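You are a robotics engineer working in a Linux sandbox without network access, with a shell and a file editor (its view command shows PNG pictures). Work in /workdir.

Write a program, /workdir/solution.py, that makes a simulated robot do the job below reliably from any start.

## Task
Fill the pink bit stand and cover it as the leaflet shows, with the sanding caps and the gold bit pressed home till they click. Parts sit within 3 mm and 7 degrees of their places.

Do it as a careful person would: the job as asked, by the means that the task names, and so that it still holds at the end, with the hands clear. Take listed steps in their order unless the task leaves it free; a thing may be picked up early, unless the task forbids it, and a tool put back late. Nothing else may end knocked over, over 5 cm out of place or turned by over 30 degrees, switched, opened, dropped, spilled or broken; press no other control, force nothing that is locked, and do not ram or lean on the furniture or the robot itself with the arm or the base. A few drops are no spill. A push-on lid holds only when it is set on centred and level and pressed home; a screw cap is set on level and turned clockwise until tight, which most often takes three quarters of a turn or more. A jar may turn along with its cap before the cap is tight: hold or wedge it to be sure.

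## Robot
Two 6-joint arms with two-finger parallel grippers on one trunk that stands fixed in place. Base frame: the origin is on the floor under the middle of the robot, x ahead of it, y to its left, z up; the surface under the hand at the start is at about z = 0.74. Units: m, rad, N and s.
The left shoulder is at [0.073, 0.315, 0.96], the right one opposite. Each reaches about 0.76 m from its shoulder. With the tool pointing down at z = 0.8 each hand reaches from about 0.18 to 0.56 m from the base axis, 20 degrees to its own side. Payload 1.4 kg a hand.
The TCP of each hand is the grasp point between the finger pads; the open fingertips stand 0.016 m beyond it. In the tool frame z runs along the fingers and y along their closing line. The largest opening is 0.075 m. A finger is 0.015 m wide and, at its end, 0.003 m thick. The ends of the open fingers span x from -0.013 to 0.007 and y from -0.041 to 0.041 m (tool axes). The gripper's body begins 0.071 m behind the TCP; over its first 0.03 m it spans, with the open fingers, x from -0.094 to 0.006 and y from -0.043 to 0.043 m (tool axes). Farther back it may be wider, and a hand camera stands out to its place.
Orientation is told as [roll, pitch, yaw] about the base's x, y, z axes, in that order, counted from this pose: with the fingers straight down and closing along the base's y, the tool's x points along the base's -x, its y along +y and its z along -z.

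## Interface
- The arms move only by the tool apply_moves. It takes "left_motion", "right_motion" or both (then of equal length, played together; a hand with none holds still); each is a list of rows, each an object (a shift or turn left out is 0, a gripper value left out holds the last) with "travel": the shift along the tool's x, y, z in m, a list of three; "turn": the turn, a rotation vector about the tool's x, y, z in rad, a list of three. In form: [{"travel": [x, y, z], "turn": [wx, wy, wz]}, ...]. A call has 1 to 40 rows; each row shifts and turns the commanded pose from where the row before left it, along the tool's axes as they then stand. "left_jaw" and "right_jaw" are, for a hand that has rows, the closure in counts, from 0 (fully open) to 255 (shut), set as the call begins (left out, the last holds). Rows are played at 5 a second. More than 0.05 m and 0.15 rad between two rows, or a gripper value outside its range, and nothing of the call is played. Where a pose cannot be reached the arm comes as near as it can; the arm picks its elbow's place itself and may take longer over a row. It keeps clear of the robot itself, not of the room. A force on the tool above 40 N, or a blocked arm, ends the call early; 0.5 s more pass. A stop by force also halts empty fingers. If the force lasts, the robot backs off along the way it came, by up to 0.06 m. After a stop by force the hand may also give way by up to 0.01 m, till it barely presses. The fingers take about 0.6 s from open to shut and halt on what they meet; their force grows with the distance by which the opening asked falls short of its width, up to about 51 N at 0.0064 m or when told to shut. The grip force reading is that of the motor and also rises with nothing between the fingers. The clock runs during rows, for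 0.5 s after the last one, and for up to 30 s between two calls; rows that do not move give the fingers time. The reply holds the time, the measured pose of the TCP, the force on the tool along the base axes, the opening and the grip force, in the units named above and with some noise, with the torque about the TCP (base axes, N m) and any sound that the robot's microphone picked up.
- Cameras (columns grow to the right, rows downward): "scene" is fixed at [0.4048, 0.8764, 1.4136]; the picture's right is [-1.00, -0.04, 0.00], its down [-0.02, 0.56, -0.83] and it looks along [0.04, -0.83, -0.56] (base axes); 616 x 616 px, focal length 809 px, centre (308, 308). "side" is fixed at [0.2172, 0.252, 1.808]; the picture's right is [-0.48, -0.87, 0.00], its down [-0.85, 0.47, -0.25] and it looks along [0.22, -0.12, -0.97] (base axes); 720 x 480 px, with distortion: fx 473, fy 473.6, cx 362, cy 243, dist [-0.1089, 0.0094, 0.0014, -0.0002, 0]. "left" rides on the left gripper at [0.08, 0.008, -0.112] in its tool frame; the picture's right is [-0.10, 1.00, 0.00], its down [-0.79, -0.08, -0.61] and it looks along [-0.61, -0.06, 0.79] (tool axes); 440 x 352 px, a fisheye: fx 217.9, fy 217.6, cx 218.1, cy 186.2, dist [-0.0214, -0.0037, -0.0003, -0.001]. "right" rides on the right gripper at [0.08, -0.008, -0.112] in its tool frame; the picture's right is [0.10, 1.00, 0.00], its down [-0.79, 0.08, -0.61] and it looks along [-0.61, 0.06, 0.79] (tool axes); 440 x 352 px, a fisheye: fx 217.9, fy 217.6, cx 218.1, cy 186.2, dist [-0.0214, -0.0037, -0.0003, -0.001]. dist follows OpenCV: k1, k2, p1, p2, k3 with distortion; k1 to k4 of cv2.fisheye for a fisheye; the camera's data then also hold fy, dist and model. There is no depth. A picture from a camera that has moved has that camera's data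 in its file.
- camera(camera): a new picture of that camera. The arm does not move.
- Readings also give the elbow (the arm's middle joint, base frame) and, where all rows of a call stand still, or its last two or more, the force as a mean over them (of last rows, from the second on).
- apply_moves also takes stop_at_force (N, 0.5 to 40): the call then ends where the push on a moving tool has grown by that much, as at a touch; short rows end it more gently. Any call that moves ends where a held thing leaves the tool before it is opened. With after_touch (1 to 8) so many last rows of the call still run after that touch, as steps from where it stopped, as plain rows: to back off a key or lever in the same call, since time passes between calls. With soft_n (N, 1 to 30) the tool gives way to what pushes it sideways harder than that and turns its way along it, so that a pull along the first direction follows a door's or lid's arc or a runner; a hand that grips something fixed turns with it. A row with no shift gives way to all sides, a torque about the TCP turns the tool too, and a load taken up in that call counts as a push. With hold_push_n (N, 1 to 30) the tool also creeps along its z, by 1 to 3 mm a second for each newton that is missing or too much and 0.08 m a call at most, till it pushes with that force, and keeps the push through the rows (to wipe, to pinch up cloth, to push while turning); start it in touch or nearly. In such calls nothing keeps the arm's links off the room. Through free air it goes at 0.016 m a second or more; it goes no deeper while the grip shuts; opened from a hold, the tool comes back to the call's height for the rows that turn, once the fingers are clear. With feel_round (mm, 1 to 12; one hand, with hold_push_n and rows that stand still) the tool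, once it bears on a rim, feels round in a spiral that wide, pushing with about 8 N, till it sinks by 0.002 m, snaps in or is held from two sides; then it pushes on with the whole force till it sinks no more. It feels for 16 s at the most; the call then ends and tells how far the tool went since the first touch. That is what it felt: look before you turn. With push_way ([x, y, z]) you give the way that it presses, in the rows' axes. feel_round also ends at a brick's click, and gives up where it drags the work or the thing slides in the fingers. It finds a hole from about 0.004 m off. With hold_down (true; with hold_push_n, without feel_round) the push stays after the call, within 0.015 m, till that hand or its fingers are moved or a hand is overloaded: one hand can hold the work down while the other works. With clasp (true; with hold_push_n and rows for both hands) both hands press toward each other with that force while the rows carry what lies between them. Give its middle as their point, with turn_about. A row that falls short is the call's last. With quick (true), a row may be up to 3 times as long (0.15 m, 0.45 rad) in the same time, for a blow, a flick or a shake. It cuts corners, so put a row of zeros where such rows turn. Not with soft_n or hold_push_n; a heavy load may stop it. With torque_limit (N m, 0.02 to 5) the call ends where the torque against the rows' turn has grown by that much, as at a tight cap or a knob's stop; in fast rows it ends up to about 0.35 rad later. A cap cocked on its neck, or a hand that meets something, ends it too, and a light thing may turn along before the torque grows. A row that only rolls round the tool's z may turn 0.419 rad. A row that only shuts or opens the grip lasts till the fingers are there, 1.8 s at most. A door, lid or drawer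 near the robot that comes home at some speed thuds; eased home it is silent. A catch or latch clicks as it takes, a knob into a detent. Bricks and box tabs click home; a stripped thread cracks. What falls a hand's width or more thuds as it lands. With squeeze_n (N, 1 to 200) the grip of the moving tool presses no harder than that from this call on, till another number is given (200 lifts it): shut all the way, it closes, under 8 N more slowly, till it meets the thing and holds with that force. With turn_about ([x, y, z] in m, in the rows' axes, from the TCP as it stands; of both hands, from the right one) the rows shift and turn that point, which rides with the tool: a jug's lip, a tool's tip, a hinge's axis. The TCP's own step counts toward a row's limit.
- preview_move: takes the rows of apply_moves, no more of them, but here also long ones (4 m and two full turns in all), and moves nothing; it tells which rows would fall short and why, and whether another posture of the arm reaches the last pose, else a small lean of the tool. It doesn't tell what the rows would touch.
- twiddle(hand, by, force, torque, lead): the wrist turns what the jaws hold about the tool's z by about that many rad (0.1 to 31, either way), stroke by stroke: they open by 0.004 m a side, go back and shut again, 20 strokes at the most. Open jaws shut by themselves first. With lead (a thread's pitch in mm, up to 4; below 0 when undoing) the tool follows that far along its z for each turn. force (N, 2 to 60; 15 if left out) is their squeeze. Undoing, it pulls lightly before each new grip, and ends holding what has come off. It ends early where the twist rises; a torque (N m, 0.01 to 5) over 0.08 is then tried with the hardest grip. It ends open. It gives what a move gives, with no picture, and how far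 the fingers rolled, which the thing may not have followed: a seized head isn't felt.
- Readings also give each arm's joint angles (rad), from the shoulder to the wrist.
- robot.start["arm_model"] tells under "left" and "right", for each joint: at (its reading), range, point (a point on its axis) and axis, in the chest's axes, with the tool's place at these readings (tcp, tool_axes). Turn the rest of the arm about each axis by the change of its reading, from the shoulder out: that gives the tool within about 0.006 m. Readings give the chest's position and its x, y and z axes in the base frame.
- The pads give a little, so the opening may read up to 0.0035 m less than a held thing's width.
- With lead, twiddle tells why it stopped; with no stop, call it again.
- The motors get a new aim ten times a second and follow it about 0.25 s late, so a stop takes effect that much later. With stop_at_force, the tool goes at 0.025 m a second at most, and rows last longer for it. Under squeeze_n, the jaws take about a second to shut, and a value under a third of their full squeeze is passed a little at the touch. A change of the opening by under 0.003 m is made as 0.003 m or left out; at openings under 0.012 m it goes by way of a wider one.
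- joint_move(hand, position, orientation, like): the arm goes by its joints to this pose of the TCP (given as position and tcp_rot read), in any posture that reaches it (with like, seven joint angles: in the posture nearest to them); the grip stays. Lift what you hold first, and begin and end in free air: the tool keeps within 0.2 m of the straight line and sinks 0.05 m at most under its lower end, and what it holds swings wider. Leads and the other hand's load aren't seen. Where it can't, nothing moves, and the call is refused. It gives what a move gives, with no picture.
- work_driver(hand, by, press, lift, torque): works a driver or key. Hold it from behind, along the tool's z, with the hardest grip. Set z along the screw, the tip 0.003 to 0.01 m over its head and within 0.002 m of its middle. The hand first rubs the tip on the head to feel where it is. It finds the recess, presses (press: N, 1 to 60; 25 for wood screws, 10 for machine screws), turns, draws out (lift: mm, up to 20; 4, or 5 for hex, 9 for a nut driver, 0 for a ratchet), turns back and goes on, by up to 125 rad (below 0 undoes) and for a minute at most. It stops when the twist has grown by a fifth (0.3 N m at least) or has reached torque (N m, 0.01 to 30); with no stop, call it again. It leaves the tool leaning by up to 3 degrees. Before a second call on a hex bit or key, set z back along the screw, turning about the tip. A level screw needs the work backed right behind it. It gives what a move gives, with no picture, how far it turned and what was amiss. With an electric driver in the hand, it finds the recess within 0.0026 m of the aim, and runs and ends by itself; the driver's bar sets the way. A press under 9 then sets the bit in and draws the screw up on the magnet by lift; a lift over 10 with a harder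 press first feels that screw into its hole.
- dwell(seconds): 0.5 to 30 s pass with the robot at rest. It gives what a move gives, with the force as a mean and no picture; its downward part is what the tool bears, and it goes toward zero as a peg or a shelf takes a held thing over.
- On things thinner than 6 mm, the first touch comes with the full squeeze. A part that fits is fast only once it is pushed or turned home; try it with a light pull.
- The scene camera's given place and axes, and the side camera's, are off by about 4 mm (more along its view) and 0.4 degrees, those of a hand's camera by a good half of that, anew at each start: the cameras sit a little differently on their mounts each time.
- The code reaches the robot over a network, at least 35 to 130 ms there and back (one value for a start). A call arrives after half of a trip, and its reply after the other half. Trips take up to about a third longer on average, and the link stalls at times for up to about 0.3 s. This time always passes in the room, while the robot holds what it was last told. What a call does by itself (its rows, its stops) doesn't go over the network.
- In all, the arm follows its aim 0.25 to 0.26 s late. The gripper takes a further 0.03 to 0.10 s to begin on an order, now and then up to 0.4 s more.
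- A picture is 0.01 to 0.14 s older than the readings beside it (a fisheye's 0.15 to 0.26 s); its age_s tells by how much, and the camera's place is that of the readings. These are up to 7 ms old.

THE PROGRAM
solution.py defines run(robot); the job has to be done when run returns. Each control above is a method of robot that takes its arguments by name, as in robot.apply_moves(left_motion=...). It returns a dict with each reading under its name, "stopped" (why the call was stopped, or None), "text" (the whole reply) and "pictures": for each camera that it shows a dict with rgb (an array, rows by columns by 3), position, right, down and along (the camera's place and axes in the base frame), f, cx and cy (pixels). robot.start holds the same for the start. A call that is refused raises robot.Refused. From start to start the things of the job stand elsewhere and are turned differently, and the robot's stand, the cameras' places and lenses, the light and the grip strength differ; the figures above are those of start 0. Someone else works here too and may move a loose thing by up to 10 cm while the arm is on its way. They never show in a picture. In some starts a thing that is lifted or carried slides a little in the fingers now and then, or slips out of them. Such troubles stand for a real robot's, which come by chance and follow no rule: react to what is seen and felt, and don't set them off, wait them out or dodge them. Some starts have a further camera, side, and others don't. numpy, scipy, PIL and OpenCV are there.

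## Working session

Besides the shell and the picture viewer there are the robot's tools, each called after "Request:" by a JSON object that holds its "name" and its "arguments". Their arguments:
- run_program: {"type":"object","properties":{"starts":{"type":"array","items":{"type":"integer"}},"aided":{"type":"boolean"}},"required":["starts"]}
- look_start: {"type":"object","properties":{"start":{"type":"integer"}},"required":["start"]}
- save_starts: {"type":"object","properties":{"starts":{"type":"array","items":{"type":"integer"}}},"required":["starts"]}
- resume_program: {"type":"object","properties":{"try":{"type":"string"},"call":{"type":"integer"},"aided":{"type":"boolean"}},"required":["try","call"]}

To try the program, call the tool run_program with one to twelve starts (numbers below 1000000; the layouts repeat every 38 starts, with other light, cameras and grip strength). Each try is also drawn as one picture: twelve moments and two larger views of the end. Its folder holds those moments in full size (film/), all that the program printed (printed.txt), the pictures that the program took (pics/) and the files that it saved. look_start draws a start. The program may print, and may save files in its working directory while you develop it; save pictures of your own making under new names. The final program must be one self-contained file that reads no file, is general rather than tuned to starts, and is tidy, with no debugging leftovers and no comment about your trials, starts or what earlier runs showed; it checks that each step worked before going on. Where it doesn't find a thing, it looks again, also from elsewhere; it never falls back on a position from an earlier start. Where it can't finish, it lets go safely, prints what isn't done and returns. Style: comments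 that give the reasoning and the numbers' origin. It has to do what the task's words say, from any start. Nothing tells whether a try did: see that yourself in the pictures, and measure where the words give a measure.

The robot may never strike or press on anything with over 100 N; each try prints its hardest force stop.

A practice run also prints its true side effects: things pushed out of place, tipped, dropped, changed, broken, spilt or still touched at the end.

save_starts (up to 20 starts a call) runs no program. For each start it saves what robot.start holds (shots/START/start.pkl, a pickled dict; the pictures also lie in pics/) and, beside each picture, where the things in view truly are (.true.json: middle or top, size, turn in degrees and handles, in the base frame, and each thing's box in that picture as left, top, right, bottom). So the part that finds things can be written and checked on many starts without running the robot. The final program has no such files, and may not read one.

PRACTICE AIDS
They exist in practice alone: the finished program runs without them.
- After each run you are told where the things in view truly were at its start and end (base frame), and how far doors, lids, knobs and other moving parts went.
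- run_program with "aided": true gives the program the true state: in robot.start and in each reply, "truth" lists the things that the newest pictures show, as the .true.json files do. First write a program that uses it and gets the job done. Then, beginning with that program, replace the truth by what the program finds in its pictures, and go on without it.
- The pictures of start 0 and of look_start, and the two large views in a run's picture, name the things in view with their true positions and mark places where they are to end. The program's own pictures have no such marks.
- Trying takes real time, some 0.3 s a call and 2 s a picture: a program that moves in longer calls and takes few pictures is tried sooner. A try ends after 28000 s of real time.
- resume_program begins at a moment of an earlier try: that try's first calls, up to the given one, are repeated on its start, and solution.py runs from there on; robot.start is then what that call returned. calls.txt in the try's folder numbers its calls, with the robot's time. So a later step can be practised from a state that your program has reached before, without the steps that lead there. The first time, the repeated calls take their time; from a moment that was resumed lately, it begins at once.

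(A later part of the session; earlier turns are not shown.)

```bash
cd /workdir; grep -h -A1 "^  shut 6" runs/046*/log.txt | grep "^  shut" | awk '{ if($2==6){o=$3;f=$4} else print $2, o, f, $3, $4}' | sort -k1,1n -k2,2n | awk '{printf "%s:%s/%s>%s/%s  ", $1,$2,$3,$4,$5; if(NR%6==0)print ""}'; cat ed.py; cat smoke.py | head -40
```

```text
25:0.1/7.2>0.1/7.0  25:8.7/28.2>8.7/28.2  25:8.8/28.9>8.8/28.4  25:8.8/34.6>8.8/35.0  25:8.8/36.0>8.8/36.3  25:9.0/25.5>9.0/25.4  
25:9.0/37.1>9.0/36.7  25:9.2/19.3>8.8/35.2  25:9.2/20.7>8.9/33.5  25:9.2/25.8>9.2/25.1  25:9.2/9.1>9.0/20.4  25:9.3/6.9>9.0/21.9  
25:9.3/7.4>9.0/21.8  25:9.4/6.1>9.1/23.2  25:9.4/9.4>9.1/23.7  25:9.5/6.5>9.1/22.1  25:9.5/6.6>9.0/22.2  25:9.5/6.7>8.9/23.1  
25:9.5/6.7>8.9/33.0  25:9.5/7.1>8.9/33.7  25:9.5/7.8>8.8/30.3  25:9.5/8.4>9.0/25.5  25:12.0/18.2>12.0/21.5  25:12.2/6.8>11.9/21.6  
25:12.2/7.4>12.2/21.2  25:12.2/7.8>11.8/22.4  25:12.2/9.9>12.0/21.9  25:12.3/6.7>12.0/22.0  25:12.3/7.3>11.8/25.8  25:12.4/6.4>11.8/25.0  
25:12.4/6.8>12.0/21.9  25:12.4/7.0>12.0/22.1  25:12.4/7.6>12.0/23.1  25:12.5/6.4>12.2/22.6  25:12.5/6.7>12.0/19.8  25:12.5/7.6>12.0/24.1  
25:12.6/6.5>12.1/23.0  25:12.6/7.0>11.8/23.4  25:12.6/8.3>12.0/21.4  25:15.3/6.4>15.1/20.9  25:15.3/6.8>15.1/20.9  25:15.4/6.9>15.1/22.0  
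25:15.4/7.4>15.1/21.8  25:15.4/7.5>14.8/21.1  25:15.4/7.6>15.1/21.4  25:15.4/8.0>15.0/21.3  25:15.5/6.4>15.0/24.6  25:15.5/7.1>15.2/23.6  
25:15.6/6.2>15.1/22.3  25:15.7/5.2>15.1/21.1  25:15.8/4.5>15.1/22.6  25:15.8/8.0>15.4/23.3  25:15.8/9.8>15.3/26.9  25:18.9/4.6>18.2/21.0  
25:20.3/7.4>19.7/21.1  200:0.1/0.0>0.1/0.0  200:0.1/0.0>0.1/0.0  200:0.1/0.0>0.1/0.0  200:0.1/0.0>0.1/0.0  200:0.1/0.0>0.1/0.0  
200:0.1/0.0>0.1/0.1  200:0.1/0.0>0.1/0.1  200:0.1/0.0>0.1/0.1  200:0.1/0.0>0.1/0.1  200:0.1/0.0>0.1/0.1  200:0.1/0.0>0.1/0.1  
200:0.1/0.0>0.1/0.1  200:0.1/0.0>0.1/0.2  200:0.1/0.1>0.1/0.0  200:0.1/0.1>0.1/0.0  200:0.1/0.1>0.1/0.1  200:0.1/0.1>0.1/0.1  
200:0.1/0.1>0.1/0.1  200:0.1/0.1>0.1/0.1  200:0.1/0.1>0.1/0.1  200:0.1/0.1>0.1/0.2  200:0.1/0.2>0.1/0.1  200:0.1/0.9>0.1/1.0  
200:0.1/1.7>0.1/1.8  200:0.1/10.4>0.1/10.7  200:0.1/10.5>0.1/10.7  200:0.1/10.5>0.1/11.3  200:0.1/11.8>0.1/11.8  200:0.1/12.9>0.1/13.3  
200:0.1/13.1>0.1/13.3  200:0.1/14.5>0.1/14.9  200:0.1/15.3>0.1/16.3  200:0.1/17.7>0.1/16.9  200:0.1/17.7>0.1/17.1  200:0.1/17.8>0.1/17.6  
200:0.1/18.2>0.1/18.7  200:0.1/18.2>0.1/18.8  200:0.1/20.9>0.1/20.4  200:0.1/25.2>0.1/26.1  200:0.1/28.5>0.1/28.6  200:0.1/29.6>0.1/29.5  
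200:0.1/31.1>0.1/30.6  200:0.1/31.5>0.1/31.7  200:0.1/32.7>0.1/33.4  200:0.1/33.2>0.1/33.7  200:0.1/33.9>0.1/33.7  200:0.1/35.6>0.1/35.5  
200:0.1/36.5>0.1/36.9  200:0.1/36.9>0.1/36.2  200:0.1/36.9>0.1/36.5  200:0.1/37.3>0.1/37.3  200:0.1/37.6>0.1/37.8  200:0.1/38.3>0.1/38.9  
200:0.1/38.4>0.1/39.1  200:0.1/38.6>0.1/39.1  200:0.1/38.7>0.1/37.9  200:0.1/38.7>0.1/38.5  200:0.1/39.2>0.1/39.7  200:0.1/39.3>0.1/39.4  
200:0.1/39.3>0.1/39.7  200:0.1/41.1>0.1/41.2  200:0.1/41.4>0.1/41.8  200:0.1/41.9>0.1/42.3  200:0.1/42.0>0.1/42.1  200:0.1/42.0>0.1/42.7  
200:0.1/42.2>0.1/42.4  200:0.1/42.3>0.1/41.8  200:0.1/42.7>0.1/43.2  200:0.1/43.0>0.1/42.7  200:0.1/43.1>0.1/42.5  200:0.1/43.1>0.1/43.0  
200:0.1/43.1>0.1/43.1  200:0.1/43.2>0.1/42.9  200:0.1/43.2>0.1/43.7  200:0.1/43.3>0.1/43.1  200:0.1/43.3>0.1/43.2  200:0.1/43.3>0.1/43.4  
200:0.1/43.3>0.1/43.4  200:0.1/44.6>0.1/45.5  200:0.1/44.8>0.1/45.6  200:0.1/44.9>0.1/45.1  200:0.1/45.0>0.1/45.5  200:0.1/45.0>0.1/45.8  
200:0.1/45.1>0.1/45.0  200:0.1/45.2>0.1/45.4  200:0.1/45.3>0.1/45.3  200:0.1/45.3>0.1/46.0  200:0.1/45.4>0.1/44.9  200:0.1/45.4>0.1/45.2  
200:0.1/45.7>0.1/44.4  200:0.1/5.3>0.1/5.3  200:0.1/6.8>0.1/7.0  200:0.1/8.8>0.1/8.8  200:0.1/9.9>0.1/10.1  200:0.2/0.0>0.2/0.0  
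200:0.3/0.0>0.3/0.1  200:0.3/0.1>0.3/0.1  200:0.4/0.0>0.4/0.1  200:0.6/0.0>0.6/0.1  200:0.6/0.1>0.6/0.0  200:0.6/0.1>0.6/0.0  
200:0.6/0.1>0.6/0.0  200:0.6/0.1>0.6/0.0  200:0.6/0.1>0.6/0.0  200:0.6/0.1>0.6/0.1  200:0.7/0.0>0.7/0.0  200:0.7/0.0>0.7/0.0  
200:0.7/0.0>0.7/0.1  200:0.7/0.0>0.7/0.2  200:0.8/0.0>0.8/0.1  200:0.8/0.0>0.8/0.1  200:0.8/0.0>0.8/0.1  200:0.9/0.0>0.9/0.2  
200:0.9/0.1>0.9/0.1  200:0.9/50.1>0.9/49.9  200:1.0/0.0>1.0/0.1  200:1.2/20.8>1.2/20.7  200:1.2/24.6>1.2/24.2  200:1.3/18.6>1.3/18.5  
200:1.3/20.0>1.3/19.9  200:1.3/27.4>1.3/27.0  200:1.3/30.2>1.3/30.3  200:1.3/30.8>1.3/30.3  200:1.4/9.8>1.4/9.2  200:1.5/6.6>1.1/49.7  
200:1.5/7.4>1.5/8.2  200:1.5/8.7>1.5/9.3  200:1.6/7.0>1.3/55.0  200:1.7/4.9>1.7/5.2  200:1.7/7.3>1.1/49.8  200:1.7/7.6>1.2/50.7  
200:1.7/7.8>1.1/55.8  200:1.7/8.1>1.3/55.9  200:1.7/8.1>1.3/56.1  200:1.7/8.4>1.2/59.1  200:1.7/9.5>1.7/10.3  200:1.8/3.9>1.8/4.5  
200:1.9/3.4>1.9/3.5  200:1.9/6.8>1.1/50.2  200:5.5/9.7>4.9/59.5  200:5.7/6.4>5.0/55.0  200:5.8/10.2>4.9/58.3  200:5.8/7.2>5.0/51.0  
200:5.8/8.6>5.1/58.9  200:5.8/9.1>5.1/54.3  200:5.8/9.1>5.2/59.1  200:5.9/6.7>5.9/6.3  200:5.9/7.8>5.2/50.0  200:5.9/8.2>5.2/56.0  
200:5.9/8.5>5.0/56.3  200:5.9/8.6>5.2/52.0  200:5.9/8.9>5.2/56.5  200:6.0/10.0>6.0/10.4  200:6.0/6.4>6.0/6.1  200:6.0/8.1>5.3/56.1  
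200:6.0/8.5>5.3/56.2  200:6.0/8.6>5.3/56.4  200:6.0/8.9>5.3/56.5  200:6.0/9.4>5.3/55.8  200:6.1/7.5>6.1/7.1  200:6.1/7.8>5.3/49.5  
200:6.1/8.3>5.2/58.5  200:6.1/9.2>5.5/59.5  200:6.1/9.4>5.3/56.3  200:6.1/9.5>5.2/59.2  200:6.1/9.6>5.2/59.0  200:6.1/9.9>5.2/58.5  
200:6.4/29.7>6.4/29.7  200:6.4/30.3>6.4/29.9  200:6.5/31.5>6.5/31.8  200:6.5/34.7>6.5/34.6  200:6.5/45.1>6.5/45.9  200:6.7/6.5>6.5/51.1  
200:6.7/6.5>6.7/50.1  200:6.7/6.8>6.5/54.8  200:7.0/3.8>6.5/52.3  200:8.0/29.5>8.0/29.9  200:8.1/24.7>8.1/24.3  200:8.4/7.6>8.1/55.8  
200:9.3/20.8>9.3/59.3  200:9.5/17.8>9.5/51.8  200:9.5/24.8>9.2/56.0  200:9.5/26.6>9.5/54.5  200:9.6/20.1>9.6/59.3  200:9.6/7.7>9.1/51.3  
200:9.6/9.8>9.3/56.0  200:9.9/4.5>9.2/56.5  200:9.9/5.3>9.0/57.5  200:10.4/9.3>9.6/45.9  200:10.5/6.4>10.0/54.7  200:10.6/16.5>10.6/49.2  
200:10.6/22.1>10.6/51.9  200:10.7/18.9>10.7/45.3  200:10.7/19.2>10.7/53.7  200:10.7/20.4>10.7/43.4  200:10.7/20.9>10.5/49.5  200:10.7/22.9>10.7/50.4  
200:10.7/24.0>10.7/53.3  200:10.8/18.8>10.8/45.8  200:10.8/20.5>10.6/44.6  200:10.8/21.0>10.8/44.6  200:10.9/10.0>10.7/51.3  200:10.9/19.6>10.9/49.2  
200:10.9/20.3>10.9/50.5  200:10.9/21.1>10.6/49.7  200:10.9/21.3>10.6/48.8  200:10.9/21.4>10.6/51.9  200:10.9/22.1>10.9/50.0  200:10.9/22.8>10.6/52.6  
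200:10.9/22.9>10.6/47.9  200:10.9/4.5>10.0/45.3  200:11.0/10.5>10.7/53.3  200:11.0/17.1>10.6/43.6  200:11.0/18.9>10.8/44.0  200:11.0/20.2>10.7/53.0  
200:11.0/20.6>11.0/49.2  200:11.0/21.2>10.7/53.0  200:11.0/21.4>11.0/53.1  200:11.0/23.6>10.7/52.7  200:11.0/7.5>10.7/55.3  200:11.1/5.0>10.7/45.4  
200:11.1/6.2>10.7/51.7  200:11.1/7.5>10.4/49.6  200:11.1/7.6>10.3/56.0  200:11.2/4.2>11.0/49.6  200:11.2/5.1>10.8/46.0  200:11.2/5.1>10.9/51.2  
200:11.2/5.7>10.6/56.3  200:11.2/5.8>11.2/50.2  200:11.2/6.0>10.6/55.2  200:11.2/6.0>10.8/49.5  200:11.2/6.1>10.6/50.7  200:11.2/6.1>10.8/50.3  
200:11.2/6.3>10.6/48.8  200:11.2/6.3>11.0/52.0  200:11.2/6.4>10.8/45.3  200:11.2/6.5>10.2/53.0  200:11.2/6.5>10.4/49.6  200:11.2/6.6>11.2/50.2  
200:11.2/6.7>10.5/55.0  200:11.2/6.7>10.6/50.0  200:11.2/6.7>10.6/55.8  200:11.2/7.2>10.6/59.1  200:11.2/7.4>10.5/49.0  200:11.2/7.5>11.1/55.3  
200:11.2/7.6>10.6/58.8  200:11.2/7.7>10.9/53.3  200:11.2/7.8>10.6/49.1  200:11.2/8.4>10.6/56.1  200:11.2/8.5>10.9/56.1  200:11.2/8.9>10.6/56.3  
200:11.2/9.2>10.9/59.0  200:11.2/9.9>10.6/56.0  200:11.3/18.0>11.1/56.1  200:11.3/5.9>10.6/51.6  200:11.3/6.2>10.6/51.0  200:11.3/6.2>10.6/51.9  
200:11.3/6.2>11.0/52.1  200:11.3/6.4>11.2/51.9  200:11.3/6.5>10.8/50.9  200:11.3/6.6>10.6/50.9  200:11.3/6.6>10.8/51.2  200:11.3/6.8>10.6/52.1  
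200:11.3/6.8>11.0/55.8  200:11.3/7.0>10.7/56.1  200:11.3/7.1>10.7/55.9  200:11.3/7.1>10.9/56.3  200:11.3/7.2>10.9/56.0  200:11.3/7.5>11.0/59.2  
200:11.3/7.6>10.5/55.1  200:11.3/7.6>10.6/56.2  200:11.3/8.1>10.4/52.6  200:11.3/8.1>10.7/53.1  200:11.4/10.3>11.0/56.1  200:11.4/5.5>11.2/54.9  
200:11.4/6.1>10.6/49.7  200:11.4/6.4>10.6/49.8  200:11.4/7.3>10.7/50.8  200:11.5/4.1>11.0/54.8  200:11.5/5.2>10.7/49.4  200:11.5/5.2>11.3/51.3  
200:11.5/5.7>11.1/49.2  200:11.5/6.1>10.8/50.5  200:11.5/6.2>11.1/50.0  200:11.5/6.6>10.9/52.7  200:11.5/6.8>10.9/56.2  200:11.5/6.9>10.7/45.1  
200:11.5/7.0>10.8/50.2  200:11.5/7.1>11.1/50.2  200:11.5/7.4>11.2/55.1  200:11.6/4.6>10.6/49.5  200:11.6/7.1>10.6/50.0  200:11.8/10.0>11.5/59.5  
200:11.8/4.1>10.9/55.9  200:11.8/5.7>10.7/50.2  200:12.0/7.0>11.2/55.0  200:12.0/9.6>10.5/50.0  200:12.2/6.0>11.5/50.1  200:12.2/6.3>11.5/50.5  
200:12.2/6.5>11.5/51.2  200:12.2/6.8>11.5/59.6  200:12.2/7.2>11.6/59.1  200:12.3/5.4>11.5/55.0  200:12.3/5.7>11.6/49.8  200:12.3/6.9>12.0/52.3  
200:12.4/6.2>11.5/56.2  200:12.4/7.7>11.6/55.8  200:12.5/3.4>12.5/59.5  200:12.5/6.2>12.2/51.0  200:12.5/7.6>12.2/59.1  200:12.6/6.7>10.8/45.7  
200:12.7/9.8>12.3/51.2  200:12.8/6.8>12.5/55.9  200:12.8/7.0>12.4/55.6  200:12.8/8.2>10.8/42.3  200:12.9/4.4>12.6/47.7  200:12.9/4.7>12.2/47.7  
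200:13.0/5.4>12.1/46.3  200:13.3/3.9>12.5/47.6  200:14.0/4.9>12.9/50.9  200:14.3/6.6>13.9/53.8  200:14.5/9.1>13.9/53.6  200:16.1/5.3>15.9/53.5  
200:18.5/3.8>17.7/49.6  200:18.5/6.8>17.8/56.3  200:19.1/7.2>18.3/59.2  200:19.2/6.3>18.5/49.7  200:19.2/6.6>18.6/49.9  200:19.2/7.3>18.6/59.2  
200:19.3/6.7>18.7/56.0  200:19.4/6.0>18.7/51.6  200:19.4/8.2>18.7/51.7  200:19.5/6.4>18.7/54.2  200:19.5/7.8>18.7/54.2  200:19.5/8.7>18.9/58.5  
200:19.5/9.1>18.9/55.9  200:19.6/6.4>18.8/55.3  200:19.6/6.4>18.9/48.5  200:19.6/8.4>19.1/51.9  200:19.6/8.5>18.9/54.6  200:19.6/8.9>19.0/56.5  
200:19.7/6.3>19.0/50.9  200:19.7/8.1>19.1/58.0  200:19.8/6.0>18.8/47.6  200:19.8/7.2>19.0/52.8  200:41.5/7.9>41.0/53.0  200:42.7/6.2>42.0/47.2  
200:46.6/6.2>46.1/48.6  def sub(f,a,b):
    t=open('/workdir/src/'+f).read(); assert t.count(a)==1,(f,t.count(a),a); open('/workdir/src/'+f,'w').write(t.replace(a,b))
def between(f,a,b,new):
    t=open('/workdir/src/'+f).read(); i=t.index(a); j=t.index(b,i) if b else len(t); open('/workdir/src/'+f,'w').write(t[:i]+new+t[j:])
"""offline: undefined names in the built file"""
import ast,builtins,sys,symtable
t=open('solution.py').read(); G=set(dir(builtins)); tab=symtable.symtable(t,'s','exec'); G|={s.get_name() for s in tab.get_symbols() if s.is_assigned() or s.is_imported() or s.is_namespace()}
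used=set()
def walk(b):
    for s in b.get_symbols():
        if s.is_global() and s.is_referenced():
            used.add(s.get_name())
            if s.get_name() not in G: print('undefined',s.get_name(),'in',b.get_name())
    for c in b.get_children(): walk(c)
walk(tab)
if len(sys.argv)>1:
    tree=ast.parse(t); attrs={n.attr for n in ast.walk(tree) if isinstance(n,ast.Attribute) and isinstance(n.ctx,ast.Load)}; names={n.id for n in ast.walk(tree) if isinstance(n,ast.Name) and isinstance(n.ctx,ast.Load)}
    print('unused',sorted(G-set(dir(builtins))-names),[n.name for n in ast.walk(tree) if isinstance(n,ast.FunctionDef) and n.name not in attrs|names and not n.name.startswith('__')])
    print('long',[i+1 for i,l in enumerate(t.splitlines()) if len(l)>120])
```

```bash
cd /workdir; grep -B6 "did not close" runs/046*/log.txt | grep "width\|SETBACK" | cut -c1-150; grep -n "def tray_guesses" -A32 src/c_marks.py; cat src/d_track.py
```

```text
runs/046_start12/log.txt-width 0.1 planned 2.4
runs/046_start12/log.txt:!!!!! SETBACK the fingers did not close on the medium mandrel
runs/046_start24/log.txt-width 0.1 planned 2.4
runs/046_start24/log.txt:!!!!! SETBACK the fingers did not close on the gold
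runs/046_start29/log.txt-width 0.1 planned 9.6
runs/046_start29/log.txt:!!!!! SETBACK the fingers did not close on the small cap
runs/046_start30/log.txt-width 0.1 planned 2.4
runs/046_start30/log.txt:!!!!! SETBACK the fingers did not close on the medium mandrel
280:def tray_guesses(view):
281-    """The tray stands on the robot's left; the like plate on the right is not it. It begins square to the
282-    table. Its footprint is nearly a square too, so each range of turns gets a guess of its own."""
283-    pictures = [(view, 2.0 * tray_likeness(view.rgb) - 1)]
284-    found = [find_shape(pictures, 0.012, TRAY_BOXES[0], filled, np.arange(turn - 20, turn + 21, 4) * DEG, (-0.05, 0.5))
285-             for turn in (0, -44, 44)]
286-    return [M for score, M in found if score > max(0.3, max(score for score, _ in found) - 0.1)]
287-
288-
289-def plate_guesses(view):
290-    """Part of the plate is seen through the cover, which makes it redder but leaves it dark."""
291-    c = view.rgb
292-    votes = 2.0 * ((c[..., 2] > 0.95 * c[..., 0]) & (c[..., 1] < 130)) - 1
293-    score, M = find_shape([(view, votes)], 0.006, PLATE_BOX, filled, np.arange(-24, 25, 3) * DEG, (-0.6, 0.0))
294-    return [M] if score > 0.3 else []
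295-
296-
297-def cover_guesses(view):
298-    """The upper frame is the brighter and more often in sight; the cover may lean on the plate's edge."""
299-    purple = cv2.GaussianBlur(view.rgb @ PURPLE.astype(np.float32), (0, 0), 1)
300-    votes = np.clip(cv2.morphologyEx(purple, cv2.MORPH_TOPHAT, np.ones((7, 7))) / 10, 0, 1)
301-    score, M = find_shape([(view, cv2.GaussianBlur(votes, (0, 0), 1.5))], 0.062, COVER_BOX,
302-                          lambda d: (np.abs(d + MM) < 3 * MM) * 1.0, np.arange(0, 180, 3) * DEG, (-0.62, 0.35))
303-    return [shifted(M, UP * 4 * MM)] if score > 0.15 else []
304-
305-
306-def find_leaflet(views):
307-    """The leaflet, an A3 sheet, leans on a rest at the far side. It is found as the band of paper that
308-    begins at its lower edge; returns the frame there, or None."""
309-    def paper(c):
310-        return np.clip((c[..., 2] / (c[..., 0] + 1) - 0.75) / 0.08, -1, 1) * (c[..., 1] > 90)
311-
312-    score, M = find_shape([(view, paper(view.rgb)) for view in views], 0, Box((0, -0.21, 0), (0.6, 0.21, 0)),
from c_marks import *


# ---------------------------------------------------------------- calibration on the job
# The motors' readings miss the fingertips by more than a hole is wide, and differently in each
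# posture. So every picture of a hand is matched to the stand, the tray and the hand's own fingers,
# and one Kalman filter learns from that where the landmarks are and how each arm is truly built.

SLACK = 1.2e-3                     # rad of play in each joint ...
SLACK_TRAVEL = 0.15                # ... which is new after the joint has turned this far
LANDMARKS = {"tray": (tray_edges, tray_guesses), "stand": (stand_edges, stand_guesses),
             "plate": (plate_edges, plate_guesses), "cover": (cover_edges, cover_guesses)}
ON_TABLE = np.array([0, 0, 0.3 * MM, 2e-3, 2e-3, 0])      # a landmark lies flat, but for this
PROPPED = np.array([0, 0, 3 * MM, 0.06, 0.03, 0])         # the cover need not
IN_HAND = np.array([3 * MM, 3 * MM, 3 * MM, 0.03, 0.03, 0.03])      # how well a hand knows what it holds
SHOVED = np.array([0.01, 0.01, 0, 0, 0, 0.08])            # how well a footprint gives its place
TOUCHED = SHOVED / 30                                     # how far a landmark may go when it is touched


class Match:
    """A body fitted to its edges in a view whose pose is given in the body's frame, within a spread."""

    def __init__(self, view, edges, spread):
        uv, normal = edges.in_picture(view)
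        seen = view.shows(uv)
        J = pixel_slopes(view, edges.point[seen], normal[seen])
        doubt = np.sqrt(np.percentile(np.sum(J @ spread * J, 1), 90))          # in pixels
        first = np.zeros(6)
        if doubt > 1.5:
            shift, _ = best_shift(view, edges, int(min(3.5 * doubt, 40)))
            first = np.linalg.solve(np.linalg.inv(spread) + J.T @ J / 4, J.T @ normal[seen] @ shift / 4)
        motion, self.spread, agreeing = register(view, edges, spread, first, np.clip(2 * doubt, 4, 9))
        self.seen = inverse(view.pose) @ motion                               # its frame in the camera's
        # 22 is the 0.1 % point of chi-square with six degrees of freedom. In a wide search a mere
        # corner of a body fits in many places.
        self.likely = twist(motion) @ np.linalg.solve(spread, twist(motion)) < 22 and (doubt < 6 or seen.mean() > 0.55)
        # Long edges agree however far a body has slid along them, so its x and y are counted apart.
        telling = (1 - edges.tangent[:, :2] ** 2) * view.shows(view.project(carry(motion, edges.point)))[:, None]
        self.support = np.min(agreeing @ telling)
        self.share = np.min((agreeing @ telling + 1) / (telling.sum(0) + 3))


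class Tracker:
    ARM = {"left": 0, "right": 54}        # 48 errors of the build, then the 6 joints' play
    BODY = {name: 108 + 6 * k for k, name in enumerate(LANDMARKS)}

    def __init__(self):
        self.arms = {hand: Arm(hand) for hand in HANDS}
        self.anchor = {}                  # for each landmark found, the frame its motion counts from
        # The sizes are those that the robot's description gives: millimetres and some degrees.
        build = np.tile([3 * MM] * 3 + [0.015] * 3, (8, 1))
        build[0] = 0.02
        build[range(6), 3 + np.array(JOINT_AXES)] = 0.05
        build[7] = [2.2 * MM] * 3 + [4e-3] * 3
        self.build = build.ravel()
        arm = np.r_[self.build, [SLACK] * 6]
        self.P = np.diag(np.r_[arm, arm, np.zeros(6 * len(LANDMARKS))] ** 2)
        self.x = np.zeros(len(self.P))

    def body(self, name):
        i = self.BODY[name]
        return self.anchor[name] @ nudge(self.x[i:i + 6])

    def camera(self, hand, q):
        return self.arms[hand].pose(q) @ self.arms[hand].true_mount

    def apply(self, step):
        self.x += step
        for hand, i in self.ARM.items():
            errors = self.x[i:i + 48].reshape(8, 6).copy()
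            errors[range(6), 3 + np.array(JOINT_AXES)] += self.x[i + 48:i + 54]
            self.arms[hand].set_errors(errors)

    def joints_turned(self, hand, turns):
        at = self.ARM[hand] + 48 + np.arange(6)
        kept = np.exp(-np.abs(turns) / SLACK_TRAVEL)
        self.P[at] *= kept[:, None]
        self.P[:, at] *= kept
        self.P[at, at] += (1 - kept ** 2) * SLACK ** 2
        self.x[at] *= kept
        self.apply(0)

    def loosen(self, name, spread):
        at = self.BODY[name] + np.arange(6)
        self.P[at, at] += np.square(spread)

    def slopes(self, hand, q, name):
        """A landmark's frame (for None: the hand's own), and how it seems to move for the hand's
        camera with each unknown."""
        arm, i = self.arms[hand], self.ARM[hand]
        frames = arm.chain(q, arm.true_links)
        frames.append(frames[-1] @ arm.true_mount)
        M = self.body(name) if name else frames[6]
        G = np.zeros((6, len(self.x)))
        into = -np.kron(np.eye(2), M[:3, :3].T)
        for k in range(8) if name else [7]:
            G[:, i + 6 * k:i + 6 * k + 6] = into @ twist_slopes(frames[k], M[:3, 3])
        G[:, i + 48:i + 54] = G[:, i + 6 * np.arange(6) + 3 + np.array(JOINT_AXES)]
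        if name:
            G[:, self.BODY[name]:self.BODY[name] + 6] = np.eye(6)
        return M, G

    def prominence(self, view, name):
        """How large a known landmark shows in a picture."""
        if name not in self.anchor:
            return 0
        local = view.seen_from(self.body(name))
        points = LANDMARKS[name][0](local.eye).point
        return np.mean(local.shows(local.project(points)) * local.scale(points))

    def match(self, view, hand, q, name):
        """Fit a landmark or the fingers; None if too little of it is in the picture."""
        M, G = self.slopes(hand, q, name)
        view.pose = self.camera(hand, q)
        local = view.seen_from(M)
        edges = LANDMARKS[name][0](local.eye) if name else finger_edges()
        if local.shows(local.project(edges.point)).sum() >= 25:
            return Match(local, edges, G @ self.P @ G.T)

    def learn(self, hand, q, name, match):
        """Move all unknowns so that the body lies before the camera as it was fitted."""
        for _ in range(2):
            M, G = self.slopes(hand, q, name)
            S = G @ self.P @ G.T
            gain = np.linalg.solve(S, G @ self.P).T
            self.apply(gain @ twist(inverse(M) @ self.camera(hand, q) @ match.seen))
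        self.P -= gain @ (S - match.spread) @ gain.T
        self.P = (self.P + self.P.T) / 2

    def place(self, name, M, spread=None):
        """Start a landmark afresh at a guessed place."""
        at = self.BODY[name] + np.arange(6)
        self.anchor[name] = M
        self.x[at], self.P[at], self.P[:, at] = 0, 0, 0
        self.loosen(name, SHOVED + (PROPPED if name == "cover" else ON_TABLE) if spread is None else spread)

    def explanations(self, view, hand, q, name):
        """Copies of the filter, in growing order of what they suppose has happened."""
        if name in self.anchor:
            yield [copy.deepcopy(self)]
            trial = copy.deepcopy(self)                  # the arm is off more than usual, or a nudge
            at = self.ARM[hand] + 48 + np.arange(6)
            trial.P[at, at] += (5 * SLACK) ** 2
            at = self.ARM[hand] + np.arange(48)
            trial.P[at, at] += (0.1 * self.build) ** 2
            trial.loosen(name, SHOVED / 4)
            yield [trial]
        view.pose = self.camera(hand, q)                 # not found yet, or carried off
        guesses = LANDMARKS[name][1](view)
        trials = [copy.deepcopy(self) for _ in guesses]
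        for trial, M in zip(trials, guesses):
            trial.place(name, M)
        yield trials

    def follow(self, view, hand, q, name):
        """Learn from one landmark in one picture. Returns whether it showed."""
        before = 0
        for trials in self.explanations(view, hand, q, name):
            fits = [(match, trial) for trial in trials if (match := trial.match(view, hand, q, name))]
            if not fits:
                break
            match, trial = max(fits, key=lambda fit: fit[0].support)
            afresh = not np.array_equal(trial.anchor[name], self.anchor.get(name))
            # In the right place some 0.5 to 0.85 of the edges agree, and in a wrong one under 0.4.
            enough = match.share > max(0.5, before + 0.2) and match.support > 14 if afresh else match.share > 0.42
            before = max(before, match.share * match.likely)
            if match.likely and enough:
                first = not self.anchor
                self.anchor, self.x, self.P = trial.anchor, trial.x, trial.P
                self.learn(hand, q, name, match)
                if first:
                    self.tie_world(name)
                return True
        return False

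    def tie_world(self, name):
        """Let the world's frame be the first landmark's, so that what has been found stays put while
        the arms are still being learnt."""
        at = self.BODY[name] + np.array([0, 1, 5])
        self.P -= self.P[:, at] @ np.linalg.solve(self.P[np.ix_(at, at)] + 1e-10 * np.eye(3), self.P[at])

    def see_fingers(self, view, hand, q):
        match = self.match(view, hand, q, None)
        if match and match.share > 0.55:
            self.learn(hand, q, None, match)
```

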